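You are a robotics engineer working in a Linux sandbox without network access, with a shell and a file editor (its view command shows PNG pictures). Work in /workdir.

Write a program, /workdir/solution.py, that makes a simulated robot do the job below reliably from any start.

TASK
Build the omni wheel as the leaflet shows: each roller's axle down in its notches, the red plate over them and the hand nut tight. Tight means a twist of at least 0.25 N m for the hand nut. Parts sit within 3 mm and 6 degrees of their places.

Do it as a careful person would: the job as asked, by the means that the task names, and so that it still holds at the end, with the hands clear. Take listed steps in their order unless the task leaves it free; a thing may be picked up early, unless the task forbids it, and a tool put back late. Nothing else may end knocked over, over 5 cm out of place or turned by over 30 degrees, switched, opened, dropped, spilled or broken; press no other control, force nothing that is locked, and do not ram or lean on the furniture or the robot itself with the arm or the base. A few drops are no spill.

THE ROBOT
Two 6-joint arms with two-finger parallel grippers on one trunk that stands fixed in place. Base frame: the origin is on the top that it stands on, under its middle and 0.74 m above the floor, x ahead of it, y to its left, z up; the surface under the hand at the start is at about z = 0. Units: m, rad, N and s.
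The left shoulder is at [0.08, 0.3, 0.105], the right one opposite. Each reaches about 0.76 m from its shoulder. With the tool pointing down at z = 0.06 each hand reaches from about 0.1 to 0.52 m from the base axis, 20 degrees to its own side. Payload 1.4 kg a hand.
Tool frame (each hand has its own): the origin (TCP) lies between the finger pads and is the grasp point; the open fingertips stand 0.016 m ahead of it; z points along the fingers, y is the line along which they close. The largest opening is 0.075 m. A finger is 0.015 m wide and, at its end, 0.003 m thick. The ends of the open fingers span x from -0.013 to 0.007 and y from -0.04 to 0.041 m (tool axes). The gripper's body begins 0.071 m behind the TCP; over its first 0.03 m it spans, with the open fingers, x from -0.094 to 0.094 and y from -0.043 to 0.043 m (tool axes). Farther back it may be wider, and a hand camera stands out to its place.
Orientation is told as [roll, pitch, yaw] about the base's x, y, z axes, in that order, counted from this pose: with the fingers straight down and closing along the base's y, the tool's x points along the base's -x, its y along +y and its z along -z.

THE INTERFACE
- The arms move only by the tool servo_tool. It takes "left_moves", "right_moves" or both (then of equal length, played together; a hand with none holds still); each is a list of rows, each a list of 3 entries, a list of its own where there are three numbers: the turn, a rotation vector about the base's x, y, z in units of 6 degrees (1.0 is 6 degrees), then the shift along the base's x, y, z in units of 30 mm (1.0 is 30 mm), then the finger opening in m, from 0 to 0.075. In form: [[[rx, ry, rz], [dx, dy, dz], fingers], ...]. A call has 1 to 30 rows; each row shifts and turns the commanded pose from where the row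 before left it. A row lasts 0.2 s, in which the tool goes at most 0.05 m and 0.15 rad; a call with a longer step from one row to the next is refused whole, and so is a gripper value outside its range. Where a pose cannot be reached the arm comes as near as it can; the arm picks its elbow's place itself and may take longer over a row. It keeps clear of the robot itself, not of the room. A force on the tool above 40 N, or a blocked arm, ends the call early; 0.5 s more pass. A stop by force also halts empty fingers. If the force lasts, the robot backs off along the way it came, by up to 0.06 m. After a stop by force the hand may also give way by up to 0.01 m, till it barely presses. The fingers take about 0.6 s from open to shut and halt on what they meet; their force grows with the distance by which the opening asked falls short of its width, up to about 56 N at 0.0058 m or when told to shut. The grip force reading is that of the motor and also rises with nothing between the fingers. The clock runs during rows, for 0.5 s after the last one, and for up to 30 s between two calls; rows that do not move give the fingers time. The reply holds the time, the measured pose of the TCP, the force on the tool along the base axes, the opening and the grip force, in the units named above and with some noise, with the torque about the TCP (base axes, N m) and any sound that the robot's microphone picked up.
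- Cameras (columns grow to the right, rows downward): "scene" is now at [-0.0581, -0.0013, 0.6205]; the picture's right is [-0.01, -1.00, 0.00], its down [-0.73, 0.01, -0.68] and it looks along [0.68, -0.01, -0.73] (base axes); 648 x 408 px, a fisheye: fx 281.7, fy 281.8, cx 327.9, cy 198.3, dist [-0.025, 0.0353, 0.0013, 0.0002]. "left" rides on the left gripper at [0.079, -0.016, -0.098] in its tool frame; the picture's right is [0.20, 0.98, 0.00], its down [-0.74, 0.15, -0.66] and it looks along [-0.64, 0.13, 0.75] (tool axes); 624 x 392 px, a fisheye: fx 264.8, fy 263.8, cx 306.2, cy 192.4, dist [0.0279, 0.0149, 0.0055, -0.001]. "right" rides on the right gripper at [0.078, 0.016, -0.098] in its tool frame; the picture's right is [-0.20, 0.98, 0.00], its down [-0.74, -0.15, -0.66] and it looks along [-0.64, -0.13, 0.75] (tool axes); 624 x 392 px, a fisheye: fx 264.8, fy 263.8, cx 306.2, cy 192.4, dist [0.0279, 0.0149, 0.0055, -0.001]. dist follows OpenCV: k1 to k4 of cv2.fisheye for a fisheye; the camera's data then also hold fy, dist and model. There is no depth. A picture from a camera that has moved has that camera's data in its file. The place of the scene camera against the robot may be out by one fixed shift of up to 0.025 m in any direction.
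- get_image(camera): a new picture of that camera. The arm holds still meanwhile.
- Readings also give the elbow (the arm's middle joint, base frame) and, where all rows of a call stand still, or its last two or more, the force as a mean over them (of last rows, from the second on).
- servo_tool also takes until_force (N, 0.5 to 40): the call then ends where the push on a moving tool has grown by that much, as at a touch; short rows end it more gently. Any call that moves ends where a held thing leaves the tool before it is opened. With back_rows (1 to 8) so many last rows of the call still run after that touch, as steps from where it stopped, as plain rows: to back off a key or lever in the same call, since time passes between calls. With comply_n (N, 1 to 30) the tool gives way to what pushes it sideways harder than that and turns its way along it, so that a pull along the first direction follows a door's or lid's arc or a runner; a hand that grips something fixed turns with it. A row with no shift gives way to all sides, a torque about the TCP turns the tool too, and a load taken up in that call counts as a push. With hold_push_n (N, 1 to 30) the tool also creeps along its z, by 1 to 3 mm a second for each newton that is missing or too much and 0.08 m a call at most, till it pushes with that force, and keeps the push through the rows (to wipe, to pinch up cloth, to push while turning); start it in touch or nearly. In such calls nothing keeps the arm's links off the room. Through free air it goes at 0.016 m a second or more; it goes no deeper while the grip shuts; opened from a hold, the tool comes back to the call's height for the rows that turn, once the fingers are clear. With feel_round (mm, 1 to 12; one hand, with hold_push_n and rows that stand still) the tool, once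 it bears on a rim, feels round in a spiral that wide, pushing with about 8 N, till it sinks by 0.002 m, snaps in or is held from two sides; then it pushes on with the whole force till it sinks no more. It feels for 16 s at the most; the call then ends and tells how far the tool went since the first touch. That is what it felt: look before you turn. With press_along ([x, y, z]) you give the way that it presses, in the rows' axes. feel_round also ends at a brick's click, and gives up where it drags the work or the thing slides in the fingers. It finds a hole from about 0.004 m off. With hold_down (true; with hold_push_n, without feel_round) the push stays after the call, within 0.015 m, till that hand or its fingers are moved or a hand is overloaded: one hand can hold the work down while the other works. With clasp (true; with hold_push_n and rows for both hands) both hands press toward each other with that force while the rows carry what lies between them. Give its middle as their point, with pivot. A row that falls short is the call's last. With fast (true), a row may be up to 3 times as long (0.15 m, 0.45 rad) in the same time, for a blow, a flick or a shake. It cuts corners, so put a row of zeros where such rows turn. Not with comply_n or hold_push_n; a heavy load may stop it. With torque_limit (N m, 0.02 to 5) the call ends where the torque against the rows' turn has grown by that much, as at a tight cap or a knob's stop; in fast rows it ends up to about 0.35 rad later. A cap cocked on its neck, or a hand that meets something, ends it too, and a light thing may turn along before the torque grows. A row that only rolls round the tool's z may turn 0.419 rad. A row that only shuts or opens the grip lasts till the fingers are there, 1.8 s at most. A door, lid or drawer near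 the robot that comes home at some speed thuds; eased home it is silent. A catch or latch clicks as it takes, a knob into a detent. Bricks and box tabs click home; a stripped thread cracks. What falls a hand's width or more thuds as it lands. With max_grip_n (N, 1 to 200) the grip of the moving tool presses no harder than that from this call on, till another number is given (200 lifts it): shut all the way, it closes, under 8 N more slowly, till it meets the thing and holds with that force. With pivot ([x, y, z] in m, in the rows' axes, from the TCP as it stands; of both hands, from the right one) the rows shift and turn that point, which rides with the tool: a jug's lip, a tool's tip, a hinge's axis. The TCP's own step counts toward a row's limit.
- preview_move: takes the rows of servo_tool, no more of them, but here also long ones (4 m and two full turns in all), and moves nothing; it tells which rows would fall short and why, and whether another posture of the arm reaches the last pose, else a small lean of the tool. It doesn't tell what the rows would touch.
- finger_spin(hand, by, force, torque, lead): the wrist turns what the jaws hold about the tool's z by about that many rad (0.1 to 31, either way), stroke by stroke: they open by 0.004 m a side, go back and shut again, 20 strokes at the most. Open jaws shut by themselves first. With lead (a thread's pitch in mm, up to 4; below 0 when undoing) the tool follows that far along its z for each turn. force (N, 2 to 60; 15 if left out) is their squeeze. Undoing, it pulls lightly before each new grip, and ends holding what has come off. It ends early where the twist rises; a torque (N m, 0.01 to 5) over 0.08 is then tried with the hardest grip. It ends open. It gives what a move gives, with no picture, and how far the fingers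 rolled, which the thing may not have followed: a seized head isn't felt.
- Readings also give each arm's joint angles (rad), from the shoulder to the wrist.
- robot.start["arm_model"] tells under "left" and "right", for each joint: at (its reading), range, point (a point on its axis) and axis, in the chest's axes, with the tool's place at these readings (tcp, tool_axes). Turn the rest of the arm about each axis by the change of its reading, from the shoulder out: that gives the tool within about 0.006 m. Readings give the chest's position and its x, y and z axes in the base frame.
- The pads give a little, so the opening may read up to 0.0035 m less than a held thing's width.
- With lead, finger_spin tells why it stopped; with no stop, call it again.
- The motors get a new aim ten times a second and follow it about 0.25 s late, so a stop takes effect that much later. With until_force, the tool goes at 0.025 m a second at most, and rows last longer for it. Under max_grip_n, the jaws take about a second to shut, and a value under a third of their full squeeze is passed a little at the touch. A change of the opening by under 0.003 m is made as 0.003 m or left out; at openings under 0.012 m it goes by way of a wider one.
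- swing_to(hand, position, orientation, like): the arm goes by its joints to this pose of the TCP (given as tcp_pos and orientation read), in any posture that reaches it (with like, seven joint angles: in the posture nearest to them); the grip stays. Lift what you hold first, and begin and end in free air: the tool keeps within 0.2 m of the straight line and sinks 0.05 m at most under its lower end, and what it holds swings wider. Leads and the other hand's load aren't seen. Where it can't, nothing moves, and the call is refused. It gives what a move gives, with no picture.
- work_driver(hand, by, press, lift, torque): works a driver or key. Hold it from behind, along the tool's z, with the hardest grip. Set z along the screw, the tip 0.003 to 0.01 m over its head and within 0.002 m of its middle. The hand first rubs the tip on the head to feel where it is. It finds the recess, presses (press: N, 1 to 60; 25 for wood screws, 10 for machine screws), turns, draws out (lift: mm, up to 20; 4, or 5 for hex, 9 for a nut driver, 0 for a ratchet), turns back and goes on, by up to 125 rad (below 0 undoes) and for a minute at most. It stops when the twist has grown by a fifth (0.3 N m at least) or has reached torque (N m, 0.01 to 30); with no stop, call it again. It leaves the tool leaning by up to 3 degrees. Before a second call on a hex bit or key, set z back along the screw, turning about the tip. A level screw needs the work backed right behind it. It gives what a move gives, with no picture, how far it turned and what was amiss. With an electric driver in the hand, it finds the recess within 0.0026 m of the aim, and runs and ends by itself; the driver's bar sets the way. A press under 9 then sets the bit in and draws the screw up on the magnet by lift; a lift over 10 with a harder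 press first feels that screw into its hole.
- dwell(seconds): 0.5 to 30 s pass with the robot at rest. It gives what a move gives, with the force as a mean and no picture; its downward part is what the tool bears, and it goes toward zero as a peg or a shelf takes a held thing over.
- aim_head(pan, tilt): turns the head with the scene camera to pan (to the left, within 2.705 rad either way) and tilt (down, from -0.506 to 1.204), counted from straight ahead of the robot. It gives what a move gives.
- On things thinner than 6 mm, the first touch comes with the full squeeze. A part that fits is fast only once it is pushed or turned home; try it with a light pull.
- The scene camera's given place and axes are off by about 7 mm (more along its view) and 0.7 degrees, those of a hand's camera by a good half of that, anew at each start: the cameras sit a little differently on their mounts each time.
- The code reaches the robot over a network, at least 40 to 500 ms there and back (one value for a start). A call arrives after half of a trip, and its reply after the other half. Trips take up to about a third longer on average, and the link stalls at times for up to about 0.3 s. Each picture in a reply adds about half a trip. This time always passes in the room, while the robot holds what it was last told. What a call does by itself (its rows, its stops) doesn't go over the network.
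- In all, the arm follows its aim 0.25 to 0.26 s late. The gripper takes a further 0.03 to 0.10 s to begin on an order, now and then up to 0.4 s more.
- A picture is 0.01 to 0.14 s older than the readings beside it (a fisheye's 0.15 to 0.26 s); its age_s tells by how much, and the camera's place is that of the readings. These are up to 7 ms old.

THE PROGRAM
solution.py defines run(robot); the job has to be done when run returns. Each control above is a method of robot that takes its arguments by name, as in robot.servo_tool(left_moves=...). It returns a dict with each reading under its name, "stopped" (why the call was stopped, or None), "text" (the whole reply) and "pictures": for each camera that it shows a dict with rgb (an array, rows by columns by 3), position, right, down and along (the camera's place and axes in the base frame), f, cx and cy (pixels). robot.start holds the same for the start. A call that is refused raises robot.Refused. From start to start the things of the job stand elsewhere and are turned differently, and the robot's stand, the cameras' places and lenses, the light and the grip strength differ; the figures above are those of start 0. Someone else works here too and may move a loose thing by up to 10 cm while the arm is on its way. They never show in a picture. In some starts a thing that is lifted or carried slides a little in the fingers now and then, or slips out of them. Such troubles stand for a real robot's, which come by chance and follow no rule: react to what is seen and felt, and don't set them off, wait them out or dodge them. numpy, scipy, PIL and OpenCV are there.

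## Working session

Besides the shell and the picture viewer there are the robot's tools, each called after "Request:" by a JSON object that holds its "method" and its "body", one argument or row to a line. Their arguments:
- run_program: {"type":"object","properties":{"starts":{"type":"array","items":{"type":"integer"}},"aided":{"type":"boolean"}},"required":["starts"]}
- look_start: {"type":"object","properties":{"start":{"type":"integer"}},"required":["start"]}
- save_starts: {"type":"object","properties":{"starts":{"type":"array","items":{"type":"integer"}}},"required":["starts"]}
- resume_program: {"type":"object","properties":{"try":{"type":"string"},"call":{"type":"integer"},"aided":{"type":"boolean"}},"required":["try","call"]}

Start 0 reads:
time: 0.0
left_tcp_pos: [0.3972, 0.2971, 0.1166]
left_orientation: [-0.003, 0.012, 0.002]
left_ft_force: [-0.1, -0.9, -0.5]
left_torque: [-0.02, -0.01, -0.01]
left_grip_width: 0.075
left_grip_force: 0.1
left_joint angles: [0.007, 0.44, 0.0, 1.323, 1.391, 1.567, 0.007]
left_elbow: [0.192, 0.2989, 0.344]
right_tcp_pos: [0.3965, -0.2968, 0.1218]
right_orientation: [0.004, 0.027, 0.0]
right_ft_force: [-0.5, -0.1, 0.3]
right_torque: [0.01, -0.03, 0.0]
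right_grip_width: 0.075
right_grip_force: 0.0
right_joint angles: [0.007, 0.452, 0.0, 1.286, 1.431, 1.567, 0.007]
right_elbow: [0.1951, -0.2989, 0.3429]
chest position: [0.0001, 0.0001, 0.105]
chest axes: [[1.0, 0.0, 0.0], [0.0, 1.0, 0.0], [0.0, 0.0, 1.0]]
head pan, tilt: [-0.012, 0.826]
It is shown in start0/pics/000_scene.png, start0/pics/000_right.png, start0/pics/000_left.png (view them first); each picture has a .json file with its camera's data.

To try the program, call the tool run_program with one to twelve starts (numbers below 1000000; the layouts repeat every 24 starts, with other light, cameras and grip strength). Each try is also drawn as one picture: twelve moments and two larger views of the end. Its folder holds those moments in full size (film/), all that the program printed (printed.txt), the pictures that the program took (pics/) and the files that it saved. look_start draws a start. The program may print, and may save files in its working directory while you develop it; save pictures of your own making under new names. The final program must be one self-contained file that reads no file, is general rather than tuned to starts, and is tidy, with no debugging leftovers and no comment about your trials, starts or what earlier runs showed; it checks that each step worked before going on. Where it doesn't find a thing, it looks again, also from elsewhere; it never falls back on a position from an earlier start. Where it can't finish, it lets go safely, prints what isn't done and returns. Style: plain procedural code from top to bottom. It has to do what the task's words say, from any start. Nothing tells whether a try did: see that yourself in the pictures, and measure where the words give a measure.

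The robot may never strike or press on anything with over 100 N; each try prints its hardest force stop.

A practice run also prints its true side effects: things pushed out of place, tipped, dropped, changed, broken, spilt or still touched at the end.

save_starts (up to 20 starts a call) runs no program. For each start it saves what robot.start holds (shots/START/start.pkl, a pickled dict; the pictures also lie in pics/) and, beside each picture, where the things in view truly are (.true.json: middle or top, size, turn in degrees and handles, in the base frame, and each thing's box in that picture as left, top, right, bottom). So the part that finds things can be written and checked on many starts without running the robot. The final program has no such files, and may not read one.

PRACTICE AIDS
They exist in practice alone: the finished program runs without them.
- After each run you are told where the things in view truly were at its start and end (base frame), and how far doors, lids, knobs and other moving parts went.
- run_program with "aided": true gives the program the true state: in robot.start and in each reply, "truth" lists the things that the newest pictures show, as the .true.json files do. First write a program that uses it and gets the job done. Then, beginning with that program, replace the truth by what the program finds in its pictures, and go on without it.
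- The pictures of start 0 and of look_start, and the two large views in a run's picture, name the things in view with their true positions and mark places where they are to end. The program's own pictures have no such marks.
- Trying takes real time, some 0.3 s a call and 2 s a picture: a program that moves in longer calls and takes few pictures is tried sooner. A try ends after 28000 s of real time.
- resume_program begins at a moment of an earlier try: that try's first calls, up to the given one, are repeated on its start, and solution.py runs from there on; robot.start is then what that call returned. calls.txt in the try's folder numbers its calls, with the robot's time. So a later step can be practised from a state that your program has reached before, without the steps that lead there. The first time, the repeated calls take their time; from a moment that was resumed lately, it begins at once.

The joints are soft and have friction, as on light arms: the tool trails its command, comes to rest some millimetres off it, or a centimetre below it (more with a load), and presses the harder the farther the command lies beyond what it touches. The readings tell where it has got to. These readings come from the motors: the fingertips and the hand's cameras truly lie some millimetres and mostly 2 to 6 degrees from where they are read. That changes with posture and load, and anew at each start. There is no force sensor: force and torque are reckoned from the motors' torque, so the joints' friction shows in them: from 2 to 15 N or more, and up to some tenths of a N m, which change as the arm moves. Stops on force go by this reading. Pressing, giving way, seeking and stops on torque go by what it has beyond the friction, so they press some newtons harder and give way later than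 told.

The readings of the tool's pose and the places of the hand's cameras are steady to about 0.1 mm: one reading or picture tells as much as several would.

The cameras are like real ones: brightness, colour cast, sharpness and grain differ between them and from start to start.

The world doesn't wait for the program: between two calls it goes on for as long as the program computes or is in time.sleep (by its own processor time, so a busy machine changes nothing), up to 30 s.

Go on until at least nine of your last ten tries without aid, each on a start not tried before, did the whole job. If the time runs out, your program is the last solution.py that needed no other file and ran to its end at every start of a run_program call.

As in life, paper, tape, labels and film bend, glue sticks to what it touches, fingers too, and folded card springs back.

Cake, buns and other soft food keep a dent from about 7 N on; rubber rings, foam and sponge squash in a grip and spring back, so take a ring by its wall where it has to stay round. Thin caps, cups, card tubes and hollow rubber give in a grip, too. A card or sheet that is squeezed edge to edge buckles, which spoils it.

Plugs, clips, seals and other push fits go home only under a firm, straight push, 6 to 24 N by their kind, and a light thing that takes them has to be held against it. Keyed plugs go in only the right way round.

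```bash
cd /workdir; ls -laR . | head -50; cat start0/pics/*.json; nproc; free -g; python3 -c "import cv2, scipy, numpy; print(cv2.__version__, scipy.__version__, numpy.__version__)"
```

```text
.:
total 16
drwxr-xr-x  4 agent agent 4096 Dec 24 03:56 .
drwxr-xr-x 22 root  root  4096 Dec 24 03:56 ..
drwxr-xr-x  2 agent agent 4096 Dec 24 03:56 pics
drwxr-xr-x  3 agent agent 4096 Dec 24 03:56 start0

./pics:
total 8
drwxr-xr-x 2 agent agent 4096 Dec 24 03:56 .
drwxr-xr-x 4 agent agent 4096 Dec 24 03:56 ..

./start0:
total 12
drwxr-xr-x 3 agent agent 4096 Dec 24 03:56 .
drwxr-xr-x 4 agent agent 4096 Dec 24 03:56 ..
drwxr-xr-x 2 agent agent 4096 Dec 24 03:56 pics

./start0/pics:
total 1016
drwxr-xr-x 2 agent agent   4096 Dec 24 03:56 .
drwxr-xr-x 3 agent agent   4096 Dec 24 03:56 ..
-rw-r--r-- 1 agent agent    271 Jan  1  1970 000_left.json
-rw-r--r-- 1 agent agent 351830 Jan  1  1970 000_left.png
-rw-r--r-- 1 agent agent    273 Jan  1  1970 000_right.json
-rw-r--r-- 1 agent agent 327450 Jan  1  1970 000_right.png
-rw-r--r-- 1 agent agent    274 Jan  1  1970 000_scene.json
-rw-r--r-- 1 agent agent 335926 Jan  1  1970 000_scene.png
{"position": [0.321, 0.281, 0.2153], "right": [-0.2042, 0.9789, 0.0008], "down": [0.7472, 0.1554, 0.6461], "along": [0.6324, 0.1325, -0.7632], "f": 264.8, "cx": 306.2, "cy": 192.4, "fy": 263.8, "dist": [0.0279, 0.0149, 0.0055, -0.001], "model": "fisheye", "age_s": 0.175}{"position": [0.32, -0.281, 0.2216], "right": [0.2034, 0.9791, -0.0013], "down": [0.7561, -0.1563, 0.6355], "along": [0.6219, -0.1303, -0.7722], "f": 264.8, "cx": 306.2, "cy": 192.4, "fy": 263.8, "dist": [0.0279, 0.0149, 0.0055, -0.001], "model": "fisheye", "age_s": 0.165}{"position": [-0.0581, -0.0013, 0.6205], "right": [-0.0121, -0.9999, 0.0], "down": [-0.7349, 0.0089, -0.6781], "along":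 [0.678, -0.0082, -0.735], "f": 281.7, "cx": 327.9, "cy": 198.3, "fy": 281.8, "dist": [-0.025, 0.0353, 0.0013, 0.0002], "model": "fisheye", "age_s": 0.228}2
               total        used        free      shared  buff/cache   available
Mem:               3           0           3           0           0           3
Swap:              0           0           0
4.12.0 1.16.1 2.3.5
```

View /workdir/start0/pics/000_scene.png

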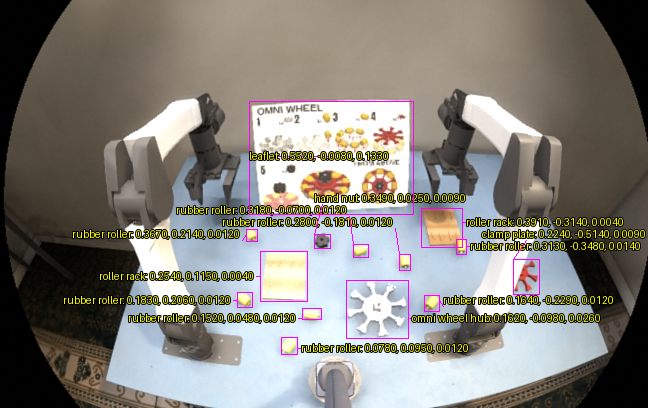

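View /workdir/start0/pics/000_right.png

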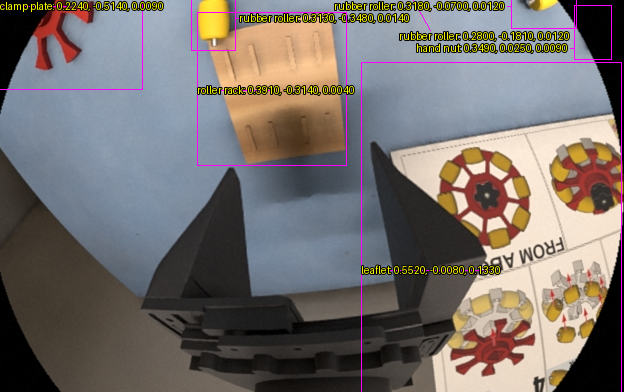

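View /workdir/start0/pics/000_left.png

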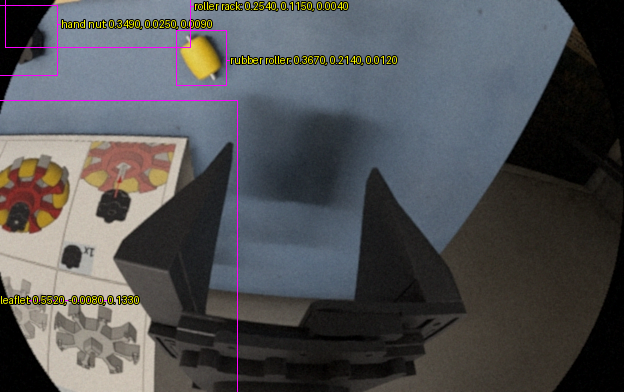

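Request:
{"method": "save_starts", "body": {
  "starts": [0,1,2,3,4,5,6,7,8,9,10,11,12,13,14,15,16,17,18,19]
}}

```text
shots/0: start.pkl, pics/000_scene.true.json, pics/000_right.true.json, pics/000_left.true.json
shots/1: start.pkl, pics/000_scene.true.json, pics/000_right.true.json, pics/000_left.true.json
shots/2: start.pkl, pics/000_scene.true.json, pics/000_right.true.json, pics/000_left.true.json
shots/3: start.pkl, pics/000_scene.true.json, pics/000_right.true.json, pics/000_left.true.json
shots/4: start.pkl, pics/000_scene.true.json, pics/000_right.true.json, pics/000_left.true.json
shots/5: start.pkl, pics/000_scene.true.json, pics/000_right.true.json, pics/000_left.true.json
shots/6: start.pkl, pics/000_scene.true.json, pics/000_right.true.json, pics/000_left.true.json
shots/7: start.pkl, pics/000_scene.true.json, pics/000_right.true.json, pics/000_left.true.json
shots/8: start.pkl, pics/000_scene.true.json, pics/000_right.true.json, pics/000_left.true.json
shots/9: start.pkl, pics/000_scene.true.json, pics/000_right.true.json, pics/000_left.true.json
shots/10: start.pkl, pics/000_scene.true.json, pics/000_right.true.json, pics/000_left.true.json
shots/11: start.pkl, pics/000_scene.true.json, pics/000_right.true.json, pics/000_left.true.json
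shots/12: start.pkl, pics/000_scene.true.json, pics/000_right.true.json, pics/000_left.true.json
shots/13: start.pkl, pics/000_scene.true.json, pics/000_right.true.json, pics/000_left.true.json
shots/14: start.pkl, pics/000_scene.true.json, pics/000_right.true.json, pics/000_left.true.json
shots/15: start.pkl, pics/000_scene.true.json, pics/000_right.true.json, pics/000_left.true.json
shots/16: start.pkl, pics/000_scene.true.json, pics/000_right.true.json, pics/000_left.true.json
shots/17: start.pkl, pics/000_scene.true.json, pics/000_right.true.json, pics/000_left.true.json
shots/18: start.pkl, pics/000_scene.true.json, pics/000_right.true.json, pics/000_left.true.json
shots/19: start.pkl, pics/000_scene.true.json, pics/000_right.true.json, pics/000_left.true.json
```

Request:
{"method": "look_start", "body": {
  "start": 1
}}

```text
time: 0.0
left_tcp_pos: [0.3878, 0.218, 0.1188]
left_orientation: [-0.003, 0.002, -0.007]
left_ft_force: [-0.2, -1.2, -0.7]
left_torque: [0.0, -0.02, 0.04]
left_grip_width: 0.0749
left_grip_force: 0.1
left_joint angles: [0.216, 0.426, 0.0, 1.332, 1.386, 1.567, 0.208]
left_elbow: [0.186, 0.2719, 0.345]
right_tcp_pos: [0.1885, -0.6277, 0.1214]
right_orientation: [-0.014, 0.004, -0.004]
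right_ft_force: [-0.2, -0.6, 0.3]
right_torque: [-0.04, -0.05, -0.03]
right_grip_width: 0.0749
right_grip_force: 0.1
right_joint angles: [-1.082, 0.372, 0.0, 1.396, 1.363, 1.58, -1.079]
right_elbow: [0.1141, -0.4022, 0.3511]
chest position: [-0.0001, -0.0, 0.1052]
chest axes: [[1.0, 0.0, 0.0], [0.0, 1.0, 0.0], [0.0, 0.0, 1.0]]
head pan, tilt: [-0.873, 1.084]
pictures: runs/002_start1/pics/000_scene.png, runs/002_start1/pics/000_right.png, runs/002_start1/pics/000_left.png
```

Request:
{"method": "save_starts", "body": {
  "starts": [20,21,22,23,24,25]
}}

```text
shots/20: start.pkl, pics/000_scene.true.json, pics/000_right.true.json, pics/000_left.true.json
shots/21: start.pkl, pics/000_scene.true.json, pics/000_right.true.json, pics/000_left.true.json
shots/22: start.pkl, pics/000_scene.true.json, pics/000_right.true.json, pics/000_left.true.json
shots/23: start.pkl, pics/000_scene.true.json, pics/000_right.true.json, pics/000_left.true.json
shots/24: start.pkl, pics/000_scene.true.json, pics/000_right.true.json, pics/000_left.true.json
shots/25: start.pkl, pics/000_scene.true.json, pics/000_right.true.json, pics/000_left.true.json
```

```bash
cd /workdir; ls shots/0 shots/0/pics; cat shots/0/pics/000_scene.true.json; echo; python3 -c "
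import pickle
d=pickle.load(open('shots/0/start.pkl','rb'))
for k,v in d.items():
    if k=='pictures':
        for c,p in v.items():
            print(c,{a:(b if a!='rgb' else b.shape) for a,b in p.items()})
    else: print(k,repr(v))
"
```

```text
shots/0:
pics
start.pkl

shots/0/pics:
000_left.json
000_left.png
000_left.true.json
000_right.json
000_right.png
000_right.true.json
000_scene.json
000_scene.png
000_scene.true.json
{"time_s": 0.0, "things": [{"name": "omni wheel hub", "centre": [0.162, -0.098, 0.026], "size": [0.128, 0.128, 0.052], "yaw": 165.0, "tilt": 0, "foot_top_z": [0.0, 0.052], "box": [346, 280, 408, 338]}, {"name": "rubber roller", "centre": [0.183, 0.206, 0.012], "size": [0.042, 0.024, 0.024], "yaw": -128.0, "tilt": 0, "foot_top_z": [0.0, 0.024], "box": [237, 292, 252, 307]}, {"name": "rubber roller", "centre": [0.078, 0.095, 0.012], "size": [0.042, 0.024, 0.024], "yaw": -33.0, "tilt": 0, "foot_top_z": [0.0, 0.024], "box": [281, 337, 297, 354]}, {"name": "rubber roller", "centre": [0.367, 0.214, 0.012], "size": [0.042, 0.024, 0.024], "yaw": -145.0, "tilt": 0, "foot_top_z": [0.0, 0.024], "box": [246, 229, 257, 241]}, {"name": "rubber roller", "centre": [0.152, 0.048, 0.012], "size": [0.042, 0.024, 0.024], "yaw": 82.0, "tilt": 0, "foot_top_z": [0.0, 0.024], "box": [302, 308, 321, 319]}, {"name": "rubber roller", "centre": [0.164, -0.229, 0.012], "size": [0.042, 0.024, 0.024], "yaw": 134.0, "tilt": 0, "foot_top_z": [0.0, 0.024], "box": [424, 295, 439, 311]}, {"name": "rubber roller", "centre": [0.28, -0.181, 0.012], "size": [0.042, 0.024, 0.024], "yaw": 175.0, "tilt": 0, "foot_top_z": [0.0, 0.024], "box": [399, 254, 410, 270]}, {"name": "rubber roller", "centre": [0.313, -0.348, 0.014], "size": [0.042, 0.024, 0.024], "yaw": 168.0, "tilt": 13, "foot_top_z":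 [-0.003, 0.03], "box": [456, 239, 466, 254]}, {"name": "rubber roller", "centre": [0.318, -0.07, 0.012], "size": [0.042, 0.024, 0.024], "yaw": 114.0, "tilt": 3, "foot_top_z": [-0.001, 0.025], "box": [353, 244, 368, 257]}, {"name": "clamp plate", "centre": [0.224, -0.514, 0.009], "size": [0.128, 0.128, 0.018], "yaw": -101.0, "tilt": 0, "foot_top_z": [0.0, 0.018], "box": [513, 259, 539, 294]}, {"name": "hand nut", "centre": [0.349, 0.025, 0.009], "size": [0.04, 0.036, 0.018], "yaw": -76.0, "tilt": 0, "foot_top_z": [0.0, 0.018], "box": [314, 234, 330, 248]}, {"name": "roller rack", "centre": [0.391, -0.314, 0.004], "size": [0.1, 0.128, 0.008], "yaw": -92.0, "tilt": 0, "foot_top_z": [0.0, 0.008], "box": [421, 208, 462, 247]}, {"name": "roller rack", "centre": [0.254, 0.115, 0.004], "size": [0.1, 0.128, 0.008], "yaw": -90.0, "tilt": 0, "foot_top_z": [0.0, 0.008], "box": [260, 251, 307, 301]}, {"name": "leaflet", "centre": [0.552, -0.008, 0.133], "size": [0.42, 0.193, 0.265], "yaw": -87.0, "tilt": 0, "foot_top_z": [0.0, 0.265], "box": [249, 101, 413, 214]}]}
stopped None
text 'time: 0.0\nleft_tcp_pos: [0.3972, 0.2971, 0.1166]\nleft_orientation: [-0.003, 0.012, 0.002]\nleft_ft_force: [-0.1, -0.9, -0.5]\nleft_torque: [-0.02, -0.01, -0.01]\nleft_grip_width: 0.075\nleft_grip_force: 0.1\nleft_joint angles: [0.007, 0.44, 0.0, 1.323, 1.391, 1.567, 0.007]\nleft_elbow: [0.192, 0.2989, 0.344]\nright_tcp_pos: [0.3965, -0.2968, 0.1218]\nright_orientation: [0.004, 0.027, 0.0]\nright_ft_force: [-0.5, -0.1, 0.3]\nright_torque: [0.01, -0.03, 0.0]\nright_grip_width: 0.075\nright_grip_force: 0.0\nright_joint angles: [0.007, 0.452, 0.0, 1.286, 1.431, 1.567, 0.007]\nright_elbow: [0.1951, -0.2989, 0.3429]\nchest position: [0.0001, 0.0001, 0.105]\nchest axes: [[1.0, 0.0, 0.0], [0.0, 1.0, 0.0], [0.0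, 0.0, 1.0]]\nhead pan, tilt: [-0.012, 0.826]'
time 0.0
left_tcp_pos [0.3972, 0.2971, 0.1166]
left_orientation [-0.003, 0.012, 0.002]
left_ft_force [-0.1, -0.9, -0.5]
left_torque [-0.02, -0.01, -0.01]
left_grip_width 0.075
left_grip_force 0.1
left_joint angles [0.007, 0.44, 0.0, 1.323, 1.391, 1.567, 0.007]
left_elbow [0.192, 0.2989, 0.344]
right_tcp_pos [0.3965, -0.2968, 0.1218]
right_orientation [0.004, 0.027, 0.0]
right_ft_force [-0.5, -0.1, 0.3]
right_torque [0.01, -0.03, 0.0]
right_grip_width 0.075
right_grip_force 0.0
right_joint angles [0.007, 0.452, 0.0, 1.286, 1.431, 1.567, 0.007]
right_elbow [0.1951, -0.2989, 0.3429]
chest position [0.0001, 0.0001, 0.105]
chest axes [[1.0, 0.0, 0.0], [0.0, 1.0, 0.0], [0.0, 0.0, 1.0]]
head pan, tilt [-0.012, 0.826]
scene {'position': array([-0.0581, -0.0013,  0.6205]), 'right': array([-0.0121, -0.9999,  0.    ]), 'down': array([-0.7349,  0.0089, -0.6781]), 'along': array([ 0.678 , -0.0082, -0.735 ]), 'f': 281.7, 'cx': 327.9, 'cy': 198.3, 'fy': 281.8, 'dist': array([-0.025 ,  0.0353,  0.0013,  0.0002]), 'model': 'fisheye', 'age_s': 0.228, 'rgb': (408, 648, 3)}
right {'position': array([ 0.32  , -0.281 ,  0.2216]), 'right': array([ 0.2034,  0.9791, -0.0013]), 'down': array([ 0.7561, -0.1563,  0.6355]), 'along': array([ 0.6219, -0.1303, -0.7722]), 'f': 264.8, 'cx': 306.2, 'cy': 192.4, 'fy': 263.8, 'dist': array([ 0.0279,  0.0149,  0.0055, -0.001 ]), 'model': 'fisheye', 'age_s': 0.165, 'rgb': (392, 624, 3)}
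left {'position': array([0.321 , 0.281 , 0.2153]), 'right': array([-2.042e-01,  9.789e-01,  8.000e-04]), 'down': array([0.7472, 0.1554, 0.6461]), 'along': array([ 0.6324,  0.1325, -0.7632]), 'f': 264.8, 'cx': 306.2, 'cy': 192.4, 'fy': 263.8, 'dist': array([ 0.0279,  0.0149,  0.0055, -0.001 ]), 'model': 'fisheye', 'age_s': 0.175, 'rgb': (392, 624, 3)}
arm_model {'left': {'at': [0.00646, 0.4393, 0.0, 1.32348, 1.3919, 1.568, 0.00768], 'range': [[-2.58309, 3.01942], [-1.53589, 2.05949], [0.0, 0.0], [0.03491, 3.05433], [-1.53589, 1.53589], [0.03491, 3.10669], [-2.05949, 2.05949]], 'point': [[0.06, 0.3, -0.0409], [0.08, 0.2998, 0.0], [0.08, 0.2998, 0.0], [0.1923, 0.2991, 0.239], [0.4442, 0.2975, 0.2511], [0.4827, 0.2973, 0.1766], [0.4428, 0.2975, 0.1418]], 'axis': [[0.0, 0.0, -1.0], [0.0064, 1.0, 0.0], [0.0, 0.0, 0.0], [0.0064, 1.0, 0.0], [0.0064, 1.0, 0.0], [0.9999, -0.0064, -0.013], [0.013, 0.0026, 0.9999]], 'slides': [False, False, False, False, False, False, False], 'tcp': [0.3971, 0.2971, 0.0114], 'tool_axes': [[-0.9999, -0.0013, 0.013], [-0.0013, 1.0, -0.0026], [-0.013, -0.0026, -0.9999]]}, 'right': {'at': [0.00663, 0.45169, 0.0, 1.28631, 1.43047, 1.56696, 0.0075], 'range': [[-2.58309, 3.01942], [-1.53589, 2.05949], [0.0, 0.0], [0.03491, 3.05433], [-1.53589, 1.53589], [0.03491, 3.10669], [-2.05949, 2.05949]], 'point': [[0.06, -0.3, -0.0409], [0.08, -0.2998, 0.0], [0.08, -0.2998, 0.0], [0.1952, -0.2991, 0.2376], [0.4468, -0.2974, 0.2559], [0.4843, -0.2972, 0.1809], [0.4439, -0.2973, 0.1467]], 'axis': [[0.0, 0.0, 1.0], [-0.0067, 1.0, 0.0], [0.0, 0.0, 0.0], [-0.0067, 1.0, 0.0], [-0.0067, 1.0, 0.0], [-0.9996, -0.0067, 0.027], [-0.027, 0.0037, -0.9996]], 'slides': [False, False, False, False, False, False, False], 'tcp': [0.3963, -0.2968, 0.0169], 'tool_axes': [[-0.9996, 0.0008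, 0.027], [0.0009, 1.0, 0.0037], [-0.027, 0.0037, -0.9996]]}}
```

View /workdir/runs/002_start1/pics/000_scene.png

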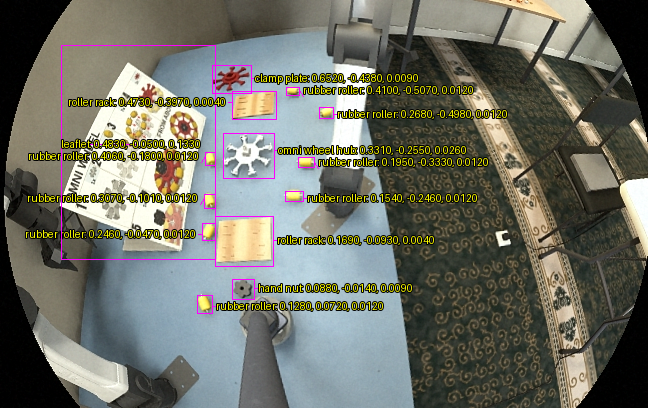

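```bash
cd /workdir; mkdir -p dev; cat > dev/overview.py <<'E'
import pickle, json, numpy as np, cv2
ims=[]
for s in range(26):
    d=pickle.load(open(f'shots/{s}/start.pkl','rb'))
    im=d['pictures']['scene']['rgb'][:,:,::-1].copy()
    print(s, im.shape, d['left_tcp_pos'], d['left_orientation'], d['right_tcp_pos'], d['right_orientation'], d['head pan, tilt'], d['pictures']['scene']['position'], d['pictures']['scene']['f'], d['pictures']['left']['f'], d['pictures']['left']['rgb'].shape)
    th={}
    for c in ['scene','left','right']:
        for t in json.load(open(f'shots/{s}/pics/000_{c}.true.json'))['things']:
            th[(t['name'],tuple(t['centre']))]=t
    for t in sorted(th.values(), key=lambda t:t['name']):
        print('    ',t['name'],t['centre'],t['size'],t['yaw'],t['tilt'])
    im=cv2.resize(im,(648,408))
    cv2.putText(im,str(s),(10,30),0,1,(0,0,255),2)
    ims.append(im)
for k in range(4):
    g=np.vstack([np.hstack(ims[k*6+r*2:k*6+r*2+2]) for r in range(3)])
    cv2.imwrite(f'dev/ov{k}.png',g)
E
python3 dev/overview.py > dev/ov.txt; grep -v '^  ' dev/ov.txt; grep -E 'hub|plate|nut|^[0-9]' dev/ov.txt | cut -c1-80 | awk '/^[0-9]/{printf "\n%s:",$1; next}{printf "%s |",$0}' | sed 's/  */ /g'; grep roller\  dev/ov.txt | grep -v rack | awk '{print $6,$7,$8}' | sort | uniq -c
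```

```text
0 (408, 648, 3) [0.3972, 0.2971, 0.1166] [-0.003, 0.012, 0.002] [0.3965, -0.2968, 0.1218] [0.004, 0.027, 0.0] [-0.012, 0.826] [-0.0581 -0.0013  0.6205] 281.7 264.8 (392, 624, 3)
1 (408, 648, 3) [0.3878, 0.218, 0.1188] [-0.003, 0.002, -0.007] [0.1885, -0.6277, 0.1214] [-0.014, 0.004, -0.004] [-0.873, 1.084] [-0.1088 -0.0611  0.5968] 281.7 264.8 (392, 624, 3)
2 (408, 648, 3) [0.3055, 0.2968, 0.1783] [-0.007, -0.497, 0.0] [0.3982, -0.2968, 0.1244] [0.003, 0.01, -0.002] [-0.283, 1.166] [-0.0914 -0.0199  0.5906] 281.7 264.8 (392, 624, 3)
3 (408, 648, 3) [0.3044, 0.2974, 0.1773] [-0.005, -0.491, 0.0] [0.3984, -0.2963, 0.1219] [0.005, 0.019, 0.002] [-0.831, 1.052] [-0.1042 -0.0612  0.5995] 281.7 264.8 (392, 624, 3)
4 (408, 648, 3) [0.3875, 0.2214, 0.1254] [0.0, 0.014, 0.0] [0.3966, -0.2966, 0.1221] [0.005, 0.027, 0.0] [-0.464, 1.201] [-0.0992 -0.0304  0.5882] 281.7 264.8 (392, 624, 3)
5 (408, 648, 3) [0.3868, 0.2206, 0.1252] [-0.002, 0.016, -0.002] [0.3969, -0.2963, 0.1222] [0.005, 0.026, -0.004] [-0.651, 1.201] [-0.106  -0.0412  0.5882] 281.7 264.8 (392, 624, 3)
6 (408, 648, 3) [0.304, 0.2966, 0.1405] [-0.007, 0.016, -0.002] [0.3973, -0.297, 0.1218] [0.003, 0.025, 0.002] [-0.4, 0.942] [-0.0746 -0.0361  0.6091] 281.7 264.8 (392, 624, 3)
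7 (408, 648, 3) [0.2972, 0.2449, 0.1425] [0.007, 0.014, 0.0] [0.1882, -0.6276, 0.1213] [-0.016, 0.005, -0.004] [-0.908, 1.051] [-0.1089 -0.0653  0.5996] 281.7 264.8 (392, 624, 3)
8 (408, 648, 3) [0.3964, 0.2965, 0.1169] [-0.005, 0.014, -0.002] [0.398, -0.2963, 0.1217] [0.005, 0.021, 0.0] [-0.817, 1.201] [-0.1135 -0.0495  0.5882] 281.7 264.8 (392, 624, 3)
9 (408, 648, 3) [0.3041, 0.2966, 0.1372] [-0.005, 0.012, -0.002] [0.3985, -0.2966, 0.1218] [0.005, 0.019, -0.002] [-0.284, 0.897] [-0.0675 -0.0271  0.6133] 281.7 264.8 (392, 624, 3)
10 (408, 648, 3) [0.3046, 0.2966, 0.1274] [-0.005, 0.012, -0.002] [0.3984, -0.2962, 0.1217] [0.005, 0.021, 0.002] [-0.105, 0.777] [-0.0551 -0.011   0.6255] 281.7 264.8 (392, 624, 3)
11 (408, 648, 3) [0.3874, 0.2207, 0.1252] [-0.002, 0.014, 0.0] [0.3937, -0.2964, 0.1253] [0.006, 0.035, 0.0] [-0.73, 1.176] [-0.1075 -0.047   0.5899] 281.7 264.8 (392, 624, 3)
12 (408, 648, 3) [0.3083, 0.297, 0.1811] [-0.005, -0.513, -0.002] [0.1885, -0.627, 0.1211] [-0.01, 0.004, -0.002] [-0.147, 1.201] [-0.0928 -0.0099  0.5883] 281.7 264.8 (392, 624, 3)
13 (408, 648, 3) [0.3974, 0.2966, 0.1232] [-0.004, 0.014, 0.0] [0.3966, -0.2968, 0.1221] [0.005, 0.026, -0.002] [-0.237, 1.014] [-0.0761 -0.0203  0.6026] 281.7 264.8 (392, 624, 3)
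14 (408, 648, 3) [0.3057, 0.2971, 0.1504] [-0.004, 0.005, 0.0] [0.3964, -0.2972, 0.1221] [0.005, 0.026, 0.016] [-0.641, 0.684] [-0.0708 -0.0665  0.6354] 281.7 264.8 (392, 624, 3)
15 (408, 648, 3) [0.3872, 0.2212, 0.1304] [-0.002, 0.016, 0.0] [0.3981, -0.2967, 0.1216] [0.005, 0.021, 0.0] [0.216, 0.876] [-0.0642  0.021   0.6154] 281.7 264.8 (392, 624, 3)
16 (408, 648, 3) [0.3867, 0.2208, 0.1258] [-0.002, 0.016, 0.0] [0.1901, -0.6271, 0.1214] [-0.012, 0.0, -0.004] [-0.693, 1.119] [-0.1014 -0.0488  0.5941] 281.7 264.8 (392, 624, 3)
17 (408, 648, 3) [0.3877, 0.2207, 0.1254] [-0.002, 0.012, -0.001] [0.1883, -0.6282, 0.1216] [-0.018, 0.005, -0.004] [-0.403, 0.993] [-0.079  -0.0346  0.6044] 281.7 264.8 (392, 624, 3)
18 (408, 648, 3) [0.3851, 0.2215, 0.1482] [0.0, 0.021, -0.002] [0.397, -0.2966, 0.122] [0.005, 0.024, 0.002] [0.07, 0.979] [-0.0709  0.0063  0.6057] 281.7 264.8 (392, 624, 3)
19 (408, 648, 3) [0.388, 0.221, 0.122] [-0.002, 0.012, 0.0] [0.3961, -0.2966, 0.1221] [0.005, 0.028, 0.0] [-0.047, 1.182] [-0.0903 -0.0033  0.5895] 281.7 264.8 (392, 624, 3)
20 (408, 648, 3) [0.3874, 0.2207, 0.1253] [-0.002, 0.016, 0.0] [0.3967, -0.2965, 0.1221] [0.005, 0.026, 0.0] [-0.133, 1.201] [-0.0927 -0.009   0.5883] 281.7 264.8 (392, 624, 3)
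21 (408, 648, 3) [0.3959, 0.2967, 0.1166] [-0.003, 0.017, 0.0] [0.3981, -0.2966, 0.1215] [0.004, 0.021, -0.002] [-0.45, 0.862] [-0.0708 -0.0432  0.6167] 281.7 264.8 (392, 624, 3)
22 (408, 648, 3) [0.3978, 0.2961, 0.1217] [-0.005, 0.013, -0.002] [0.3968, -0.2988, 0.1221] [-0.01, 0.026, 0.002] [-0.379, 1.201] [-0.0969 -0.0252  0.5883] 281.7 264.8 (392, 624, 3)
23 (408, 648, 3) [0.3883, 0.2204, 0.112] [-0.003, 0.01, 0.0] [0.3971, -0.2962, 0.122] [0.009, 0.024, 0.002] [-0.415, 0.962] [-0.0767 -0.0367  0.6073] 281.7 264.8 (392, 624, 3)
24 (408, 648, 3) [0.397, 0.2972, 0.1165] [-0.002, 0.012, 0.002] [0.3963, -0.2969, 0.122] [0.003, 0.026, 0.0] [-0.487, 0.897] [-0.0748 -0.0452  0.6134] 281.7 264.8 (392, 624, 3)
25 (408, 648, 3) [0.3875, 0.2182, 0.1186] [-0.004, 0.002, -0.007] [0.1887, -0.6278, 0.1214] [-0.014, 0.004, -0.004] [-0.421, 0.974] [-0.0779 -0.0367  0.6062] 281.7 264.8 (392, 624, 3)

0: clamp plate [0.224, -0.514, 0.009] [0.128, 0.128, 0.018] -101.0 0 | hand nut [0.349, 0.025, 0.009] [0.04, 0.036, 0.018] -76.0 0 | omni wheel hub [0.162, -0.098, 0.026] [0.128, 0.128, 0.052] 165.0 0 |
1: clamp plate [0.652, -0.438, 0.009] [0.128, 0.128, 0.018] 117.0 0 | hand nut [0.088, -0.014, 0.009] [0.04, 0.036, 0.018] 125.0 0 | omni wheel hub [0.331, -0.255, 0.026] [0.128, 0.128, 0.052] 37.0 0 |
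2: clamp plate [0.609, -0.238, 0.009] [0.128, 0.128, 0.018] 42.0 0 | hand nut [0.274, 0.087, 0.009] [0.04, 0.036, 0.018] 158.0 0 | omni wheel hub [0.251, -0.227, 0.026] [0.128, 0.128, 0.052] -13.0 0 |
3: clamp plate [0.563, -0.578, 0.009] [0.128, 0.128, 0.018] -20.0 0 | hand nut [0.038, 0.104, 0.009] [0.04, 0.036, 0.018] -61.0 0 | omni wheel hub [0.309, -0.296, 0.026] [0.128, 0.128, 0.052] 52.0 0 |
4: clamp plate [0.671, -0.386, 0.009] [0.128, 0.128, 0.018] 169.0 0 | hand nut [0.123, 0.204, 0.009] [0.04, 0.036, 0.018] -68.0 0 | omni wheel hub [0.385, -0.181, 0.026] [0.128, 0.128, 0.052] -33.0 0 |
5: clamp plate [0.626, -0.596, 0.009] [0.128, 0.128, 0.018] -49.0 0 | hand nut [0.261, 0.122, 0.009] [0.04, 0.036, 0.018] 161.0 0 | omni wheel hub [0.308, -0.277, 0.026] [0.128, 0.128, 0.052] -56.0 0 |
6: clamp plate [0.674, -0.438, 0.009] [0.128, 0.128, 0.018] 121.0 0 | hand nut [0.224, 0.155, 0.009] [0.04, 0.036, 0.018] 124.0 0 | omni wheel hub [0.365, -0.12, 0.026] [0.128, 0.128, 0.052] -45.0 0 |
7: clamp plate [0.453, -0.58, 0.009] [0.128, 0.128, 0.018] 125.0 0 | hand nut [0.15, -0.256, 0.009] [0.04, 0.036, 0.018] 84.0 0 | omni wheel hub [0.312, -0.253, 0.026] [0.128, 0.128, 0.052] 136.0 0 |
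8: clamp plate [0.194, -0.599, 0.009] [0.128, 0.128, 0.018] 178.0 0 | hand nut [0.376, 0.088, 0.009] [0.04, 0.036, 0.018] -30.0 0 | omni wheel hub [0.335, -0.166, 0.026] [0.128, 0.128, 0.052] 85.0 0 |
9: clamp plate [0.628, -0.536, 0.009] [0.128, 0.128, 0.018] 87.0 0 | hand nut [0.127, 0.089, 0.009] [0.04, 0.036, 0.018] 154.0 0 | omni wheel hub [0.269, -0.307, 0.026] [0.128, 0.128, 0.052] -83.0 0 |
10: clamp plate [0.607, -0.409, 0.009] [0.128, 0.128, 0.018] -134.0 0 | hand nut [0.202, 0.116, 0.009] [0.04, 0.036, 0.018] 60.0 0 | omni wheel hub [0.386, -0.14, 0.026] [0.128, 0.128, 0.052] 151.0 0 |
11: clamp plate [0.687, -0.568, 0.009] [0.128, 0.128, 0.018] 24.0 0 | hand nut [0.237, 0.002, 0.009] [0.04, 0.036, 0.018] 114.0 0 | omni wheel hub [0.325, -0.243, 0.026] [0.128, 0.128, 0.052] -56.0 0 |
12: clamp plate [0.61, -0.584, 0.009] [0.128, 0.128, 0.018] 32.0 0 | hand nut [0.092, 0.048, 0.009] [0.04, 0.036, 0.018] -106.0 0 | omni wheel hub [0.27, -0.339, 0.026] [0.128, 0.128, 0.052] 52.0 0 |
13: clamp plate [0.364, -0.422, 0.009] [0.128, 0.128, 0.018] 73.0 0 | hand nut [0.445, 0.408, 0.009] [0.04, 0.036, 0.018] 129.0 0 | omni wheel hub [0.188, -0.052, 0.026] [0.128, 0.128, 0.052] 31.0 0 |
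14: clamp plate [0.573, -0.468, 0.009] [0.128, 0.128, 0.018] 30.0 0 | hand nut [0.178, -0.162, 0.009] [0.04, 0.036, 0.018] 4.0 0 | omni wheel hub [0.314, -0.2, 0.026] [0.128, 0.128, 0.052] 140.0 0 |
15: clamp plate [0.691, -0.394, 0.009] [0.128, 0.128, 0.018] -109.0 0 | hand nut [0.308, -0.02, 0.009] [0.04, 0.036, 0.018] 106.0 0 | omni wheel hub [0.39, -0.188, 0.026] [0.128, 0.128, 0.052] -17.0 0 |
16: clamp plate [0.631, -0.432, 0.009] [0.128, 0.128, 0.018] 71.0 0 | hand nut [0.277, 0.079, 0.009] [0.04, 0.036, 0.018] 141.0 0 | omni wheel hub [0.356, -0.1, 0.026] [0.128, 0.128, 0.052] 139.0 0 |
17: clamp plate [0.419, -0.601, 0.009] [0.128, 0.128, 0.018] 67.0 0 | hand nut [0.217, -0.31, 0.009] [0.04, 0.036, 0.018] 91.0 0 | omni wheel hub [0.315, -0.218, 0.026] [0.128, 0.128, 0.052] -135.0 0 |
18: clamp plate [0.726, -0.392, 0.009] [0.128, 0.128, 0.018] 39.0 0 | hand nut [0.281, 0.054, 0.009] [0.04, 0.036, 0.018] 50.0 0 | omni wheel hub [0.332, -0.197, 0.026] [0.128, 0.128, 0.052] -46.0 0 |
19: clamp plate [0.681, -0.467, 0.009] [0.128, 0.128, 0.018] 8.0 0 | hand nut [0.275, 0.045, 0.009] [0.04, 0.036, 0.018] 102.0 0 | omni wheel hub [0.36, -0.114, 0.026] [0.128, 0.128, 0.052] -126.0 0 |
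20: clamp plate [0.591, -0.605, 0.009] [0.128, 0.128, 0.018] -160.0 0 | hand nut [0.185, 0.01, 0.009] [0.04, 0.036, 0.018] 15.0 0 | omni wheel hub [0.432, -0.24, 0.026] [0.128, 0.128, 0.052] 136.0 0 |
21: clamp plate [0.258, -0.548, 0.009] [0.128, 0.128, 0.018] -108.0 0 | hand nut [0.323, 0.265, 0.009] [0.04, 0.036, 0.018] -149.0 0 | omni wheel hub [0.272, -0.078, 0.026] [0.128, 0.128, 0.052] 113.0 0 |
22: clamp plate [0.106, -0.46, 0.009] [0.128, 0.128, 0.018] -3.0 0 | hand nut [0.358, 0.044, 0.009] [0.04, 0.036, 0.018] -154.0 0 | omni wheel hub [0.259, -0.13, 0.026] [0.128, 0.128, 0.052] -93.0 0 |
23: clamp plate [0.726, -0.452, 0.009] [0.128, 0.128, 0.018] -62.0 0 | hand nut [0.284, -0.052, 0.009] [0.04, 0.036, 0.018] -102.0 0 | omni wheel hub [0.28, -0.268, 0.026] [0.128, 0.128, 0.052] 16.0 0 |
24: clamp plate [0.224, -0.514, 0.009] [0.128, 0.128, 0.018] -101.0 0 | hand nut [0.349, 0.025, 0.009] [0.04, 0.036, 0.018] -76.0 0 | omni wheel hub [0.162, -0.098, 0.026] [0.128, 0.128, 0.052] 165.0 0 |
25: clamp plate [0.652, -0.438, 0.009] [0.128, 0.128, 0.018] 117.0 0 | hand nut [0.088, -0.014, 0.009] [0.04, 0.036, 0.018] 125.0 0 | omni wheel hub [0.331, -0.255, 0.026] [0.128, 0.128, 0.052] 37.0 0 |    208 [0.042, 0.024, 0.024]
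```

View /workdir/dev/ov0.png

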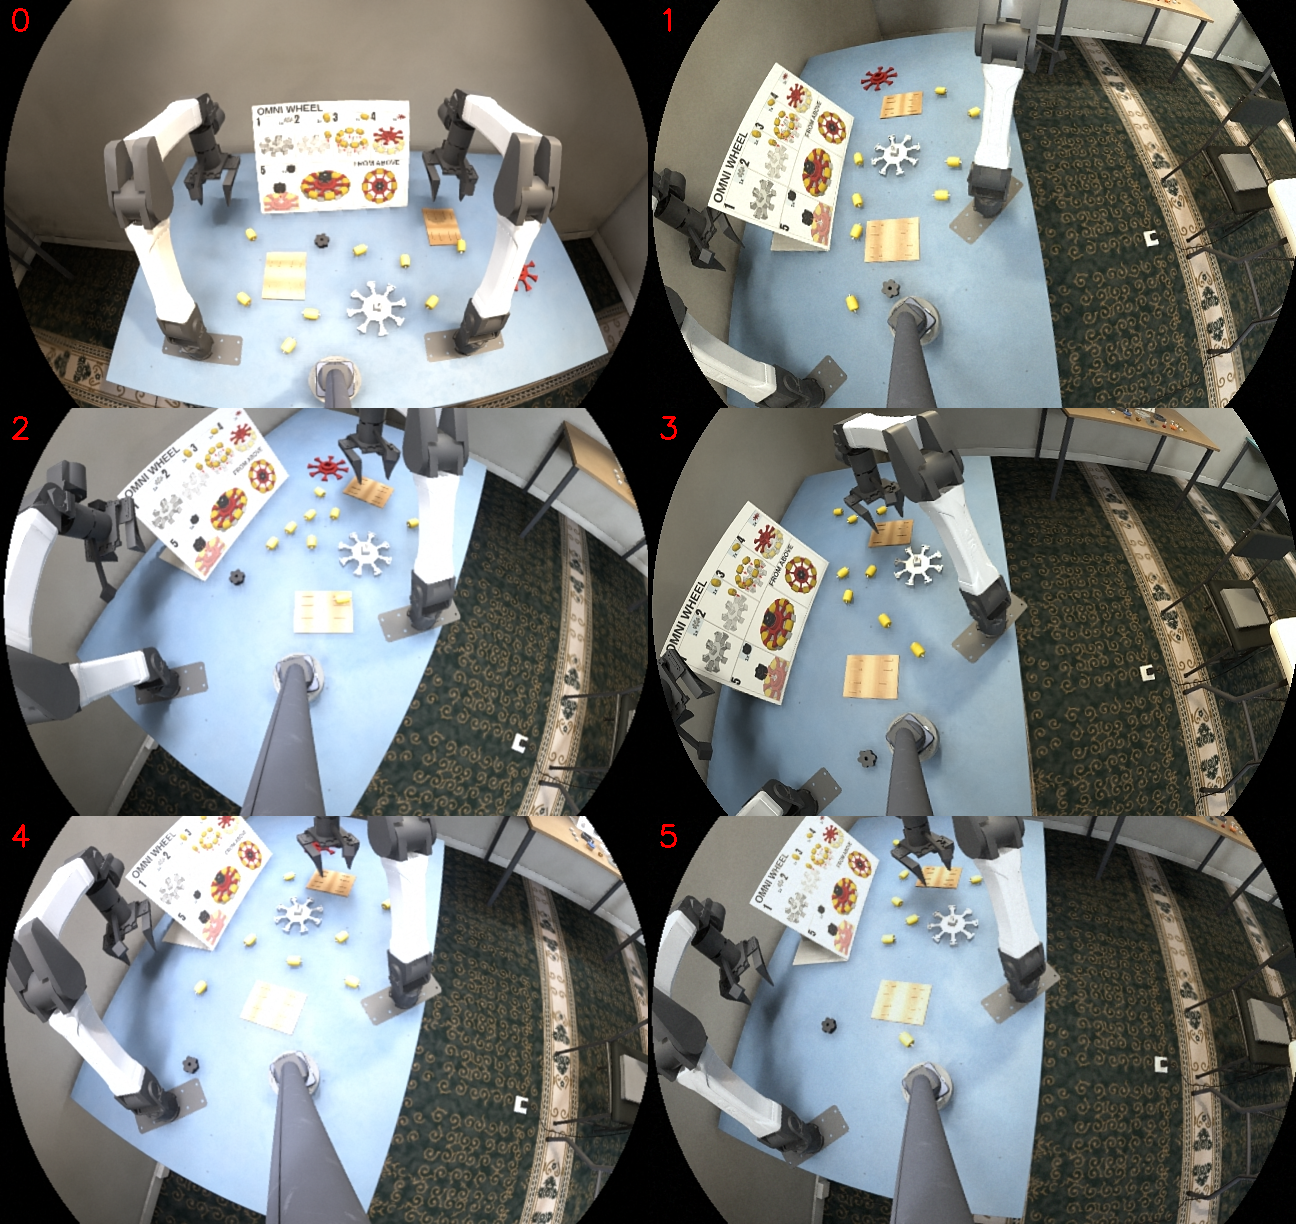

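```bash
cd /workdir; cat > dev/layouts.py <<'E'
import pickle, json, numpy as np, cv2
L={}
ims=[]
for s in range(24):
    d=pickle.load(open(f'shots/{s}/start.pkl','rb'))
    th={}
    for c in ['scene','left','right']:
        for t in json.load(open(f'shots/{s}/pics/000_{c}.true.json'))['things']:
            th[(t['name'],tuple(t['centre']))]=t
    L[s]=list(th.values())
    S=300
    im=np.full((290,420,3),255,np.uint8)
    P=lambda x,y:(int(190-y*S),int(260-x*S))
    for c in [(0.06,0.3),(0.06,-0.3),(0,0)]: cv2.circle(im,P(*c),12,(0,0,0),1)
    for h in ['left','right']: cv2.drawMarker(im,P(*d[h+'_tcp_pos'][:2]),(255,0,0),0,10)
    for t in L[s]:
        col={'rubber roller':(0,170,200),'clamp plate':(0,0,255),'hand nut':(0,0,0),'omni wheel hub':(150,150,150),'roller rack':(90,140,200),'leaflet':(0,160,0)}[t['name']]
        a=np.radians(t['yaw']);R=np.array([[np.cos(a),-np.sin(a)],[np.sin(a),np.cos(a)]])
        if t['name'] in('clamp plate','omni wheel hub','hand nut'):
            cv2.circle(im,P(*t['centre'][:2]),int(t['size'][0]/2*S),col,-1)
        else:
            pts=np.array([P(*(np.array(t['centre'][:2])+R@(np.array(t['size'][:2])*k/2))) for k in [(1,1),(1,-1),(-1,-1),(-1,1)]])
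            if t['name']=='rubber roller': cv2.fillPoly(im,[pts],col if t['tilt']<2 and t['centre'][2]<0.0135 else (255,0,255))
            else: cv2.polylines(im,[pts],True,col,2)
    cv2.putText(im,str(s),(5,20),0,.7,(0,0,255),2); im[0]=0; im[:,0]=0
    ims.append(im)
    print(s,len(L[s]),[(t['centre'],t['tilt']) for t in L[s] if t['name']=='rubber roller' and (t['tilt']>0 or t['centre'][2]>0.0125)], [(t['centre'],t['size'],t['yaw']) for t in L[s] if t['name']=='leaflet'])
pickle.dump(L,open('dev/layouts.pkl','wb'))
cv2.imwrite('dev/lay.png',np.vstack([np.hstack(ims[r*4:r*4+4]) for r in range(6)]))
E
python3 dev/layouts.py
```

```text
0 14 [([0.313, -0.348, 0.014], 13), ([0.318, -0.07, 0.012], 3)] [([0.552, -0.008, 0.133], [0.42, 0.193, 0.265], -87.0)]
1 14 [([0.154, -0.246, 0.012], 9), ([0.268, -0.498, 0.012], 3), ([0.41, -0.507, 0.012], 3)] [([0.483, -0.05, 0.133], [0.42, 0.193, 0.265], -46.0)]
2 14 [([0.148, -0.136, 0.017], 0), ([0.41, -0.13, 0.012], 3)] [([0.514, 0.103, 0.133], [0.42, 0.193, 0.265], -42.0)]
3 14 [([0.625, -0.276, 0.012], 3), ([0.392, -0.197, 0.012], 3)] [([0.481, 0.097, 0.133], [0.42, 0.193, 0.265], -53.0)]
4 14 [([0.312, -0.418, 0.012], 3), ([0.548, -0.219, 0.012], 3)] [([0.613, -0.005, 0.133], [0.42, 0.193, 0.265], -42.0)]
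5 14 [([0.777, -0.349, 0.012], 3), ([0.521, -0.509, 0.012], 3)] [([0.626, -0.05, 0.133], [0.42, 0.193, 0.265], -37.0)]
6 14 [([0.301, -0.331, 0.012], 3), ([0.233, -0.184, 0.012], 3)] [([0.531, 0.063, 0.133], [0.42, 0.193, 0.265], -34.0)]
7 14 [([0.112, -0.081, 0.017], 0), ([0.601, -0.536, 0.012], 3)] [([0.363, -0.004, 0.133], [0.42, 0.193, 0.265], -45.0)]
8 14 [([0.091, -0.496, 0.012], 145), ([0.416, -0.439, 0.012], 3)] [([0.555, -0.116, 0.133], [0.42, 0.193, 0.265], -79.0)]
9 14 [([0.188, -0.079, 0.017], 0), ([0.403, -0.43, 0.012], 3)] [([0.548, 0.057, 0.133], [0.42, 0.193, 0.265], -33.0)]
10 14 [([0.547, -0.204, 0.012], 3), ([0.458, -0.378, 0.017], 0)] [([0.552, 0.059, 0.133], [0.42, 0.193, 0.265], -35.0)]
11 14 [([0.419, -0.235, 0.012], 27), ([0.561, -0.483, 0.012], 3)] [([0.505, -0.03, 0.133], [0.42, 0.193, 0.265], -50.0)]
12 14 [([0.493, -0.506, 0.012], 3), ([0.48, -0.405, 0.017], 0)] [([0.496, 0.004, 0.133], [0.42, 0.193, 0.265], -56.0)]
13 14 [([0.35, 0.048, 0.012], 9), ([0.395, -0.286, 0.012], 3)] [([0.567, -0.005, 0.133], [0.42, 0.193, 0.265], -83.0)]
14 14 [([0.184, -0.299, 0.012], 3), ([0.634, -0.3, 0.012], 3)] [([0.559, 0.055, 0.133], [0.42, 0.193, 0.265], -44.0)]
15 14 [([0.413, -0.436, 0.012], 3), ([0.297, -0.32, 0.012], 3)] [([0.6, -0.019, 0.133], [0.42, 0.193, 0.265], -51.0)]
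16 14 [([0.265, -0.369, 0.012], 3), ([0.519, -0.502, 0.012], 3)] [([0.559, -0.03, 0.133], [0.42, 0.193, 0.265], -45.0)]
17 14 [([0.665, -0.632, 0.012], 3), ([0.679, -0.448, 0.012], 3)] [([0.579, -0.092, 0.133], [0.42, 0.193, 0.265], -49.0)]
18 14 [([0.224, -0.244, 0.012], 9), ([0.253, -0.32, 0.012], 3), ([0.326, -0.425, 0.012], 3)] [([0.615, -0.03, 0.133], [0.42, 0.193, 0.265], -56.0)]
19 14 [([0.232, 0.069, 0.012], 124), ([0.339, -0.36, 0.012], 3)] [([0.649, -0.043, 0.133], [0.42, 0.193, 0.265], -43.0)]
20 14 [([0.1, -0.113, 0.017], 9), ([0.572, -0.267, 0.012], 104)] [([0.535, -0.064, 0.133], [0.42, 0.193, 0.265], -48.0)]
21 14 [([0.435, -0.323, 0.012], 3), ([0.047, -0.11, 0.012], 3)] [([0.574, -0.014, 0.133], [0.42, 0.193, 0.265], -103.0)]
22 14 [([0.378, 0.089, 0.012], 137), ([0.151, -0.236, 0.012], 3)] [([0.515, -0.067, 0.133], [0.42, 0.193, 0.265], -88.0)]
23 14 [([0.448, -0.518, 0.012], 135), ([0.553, -0.337, 0.012], 3)] [([0.59, -0.059, 0.133], [0.42, 0.193, 0.265], -37.0)]
```

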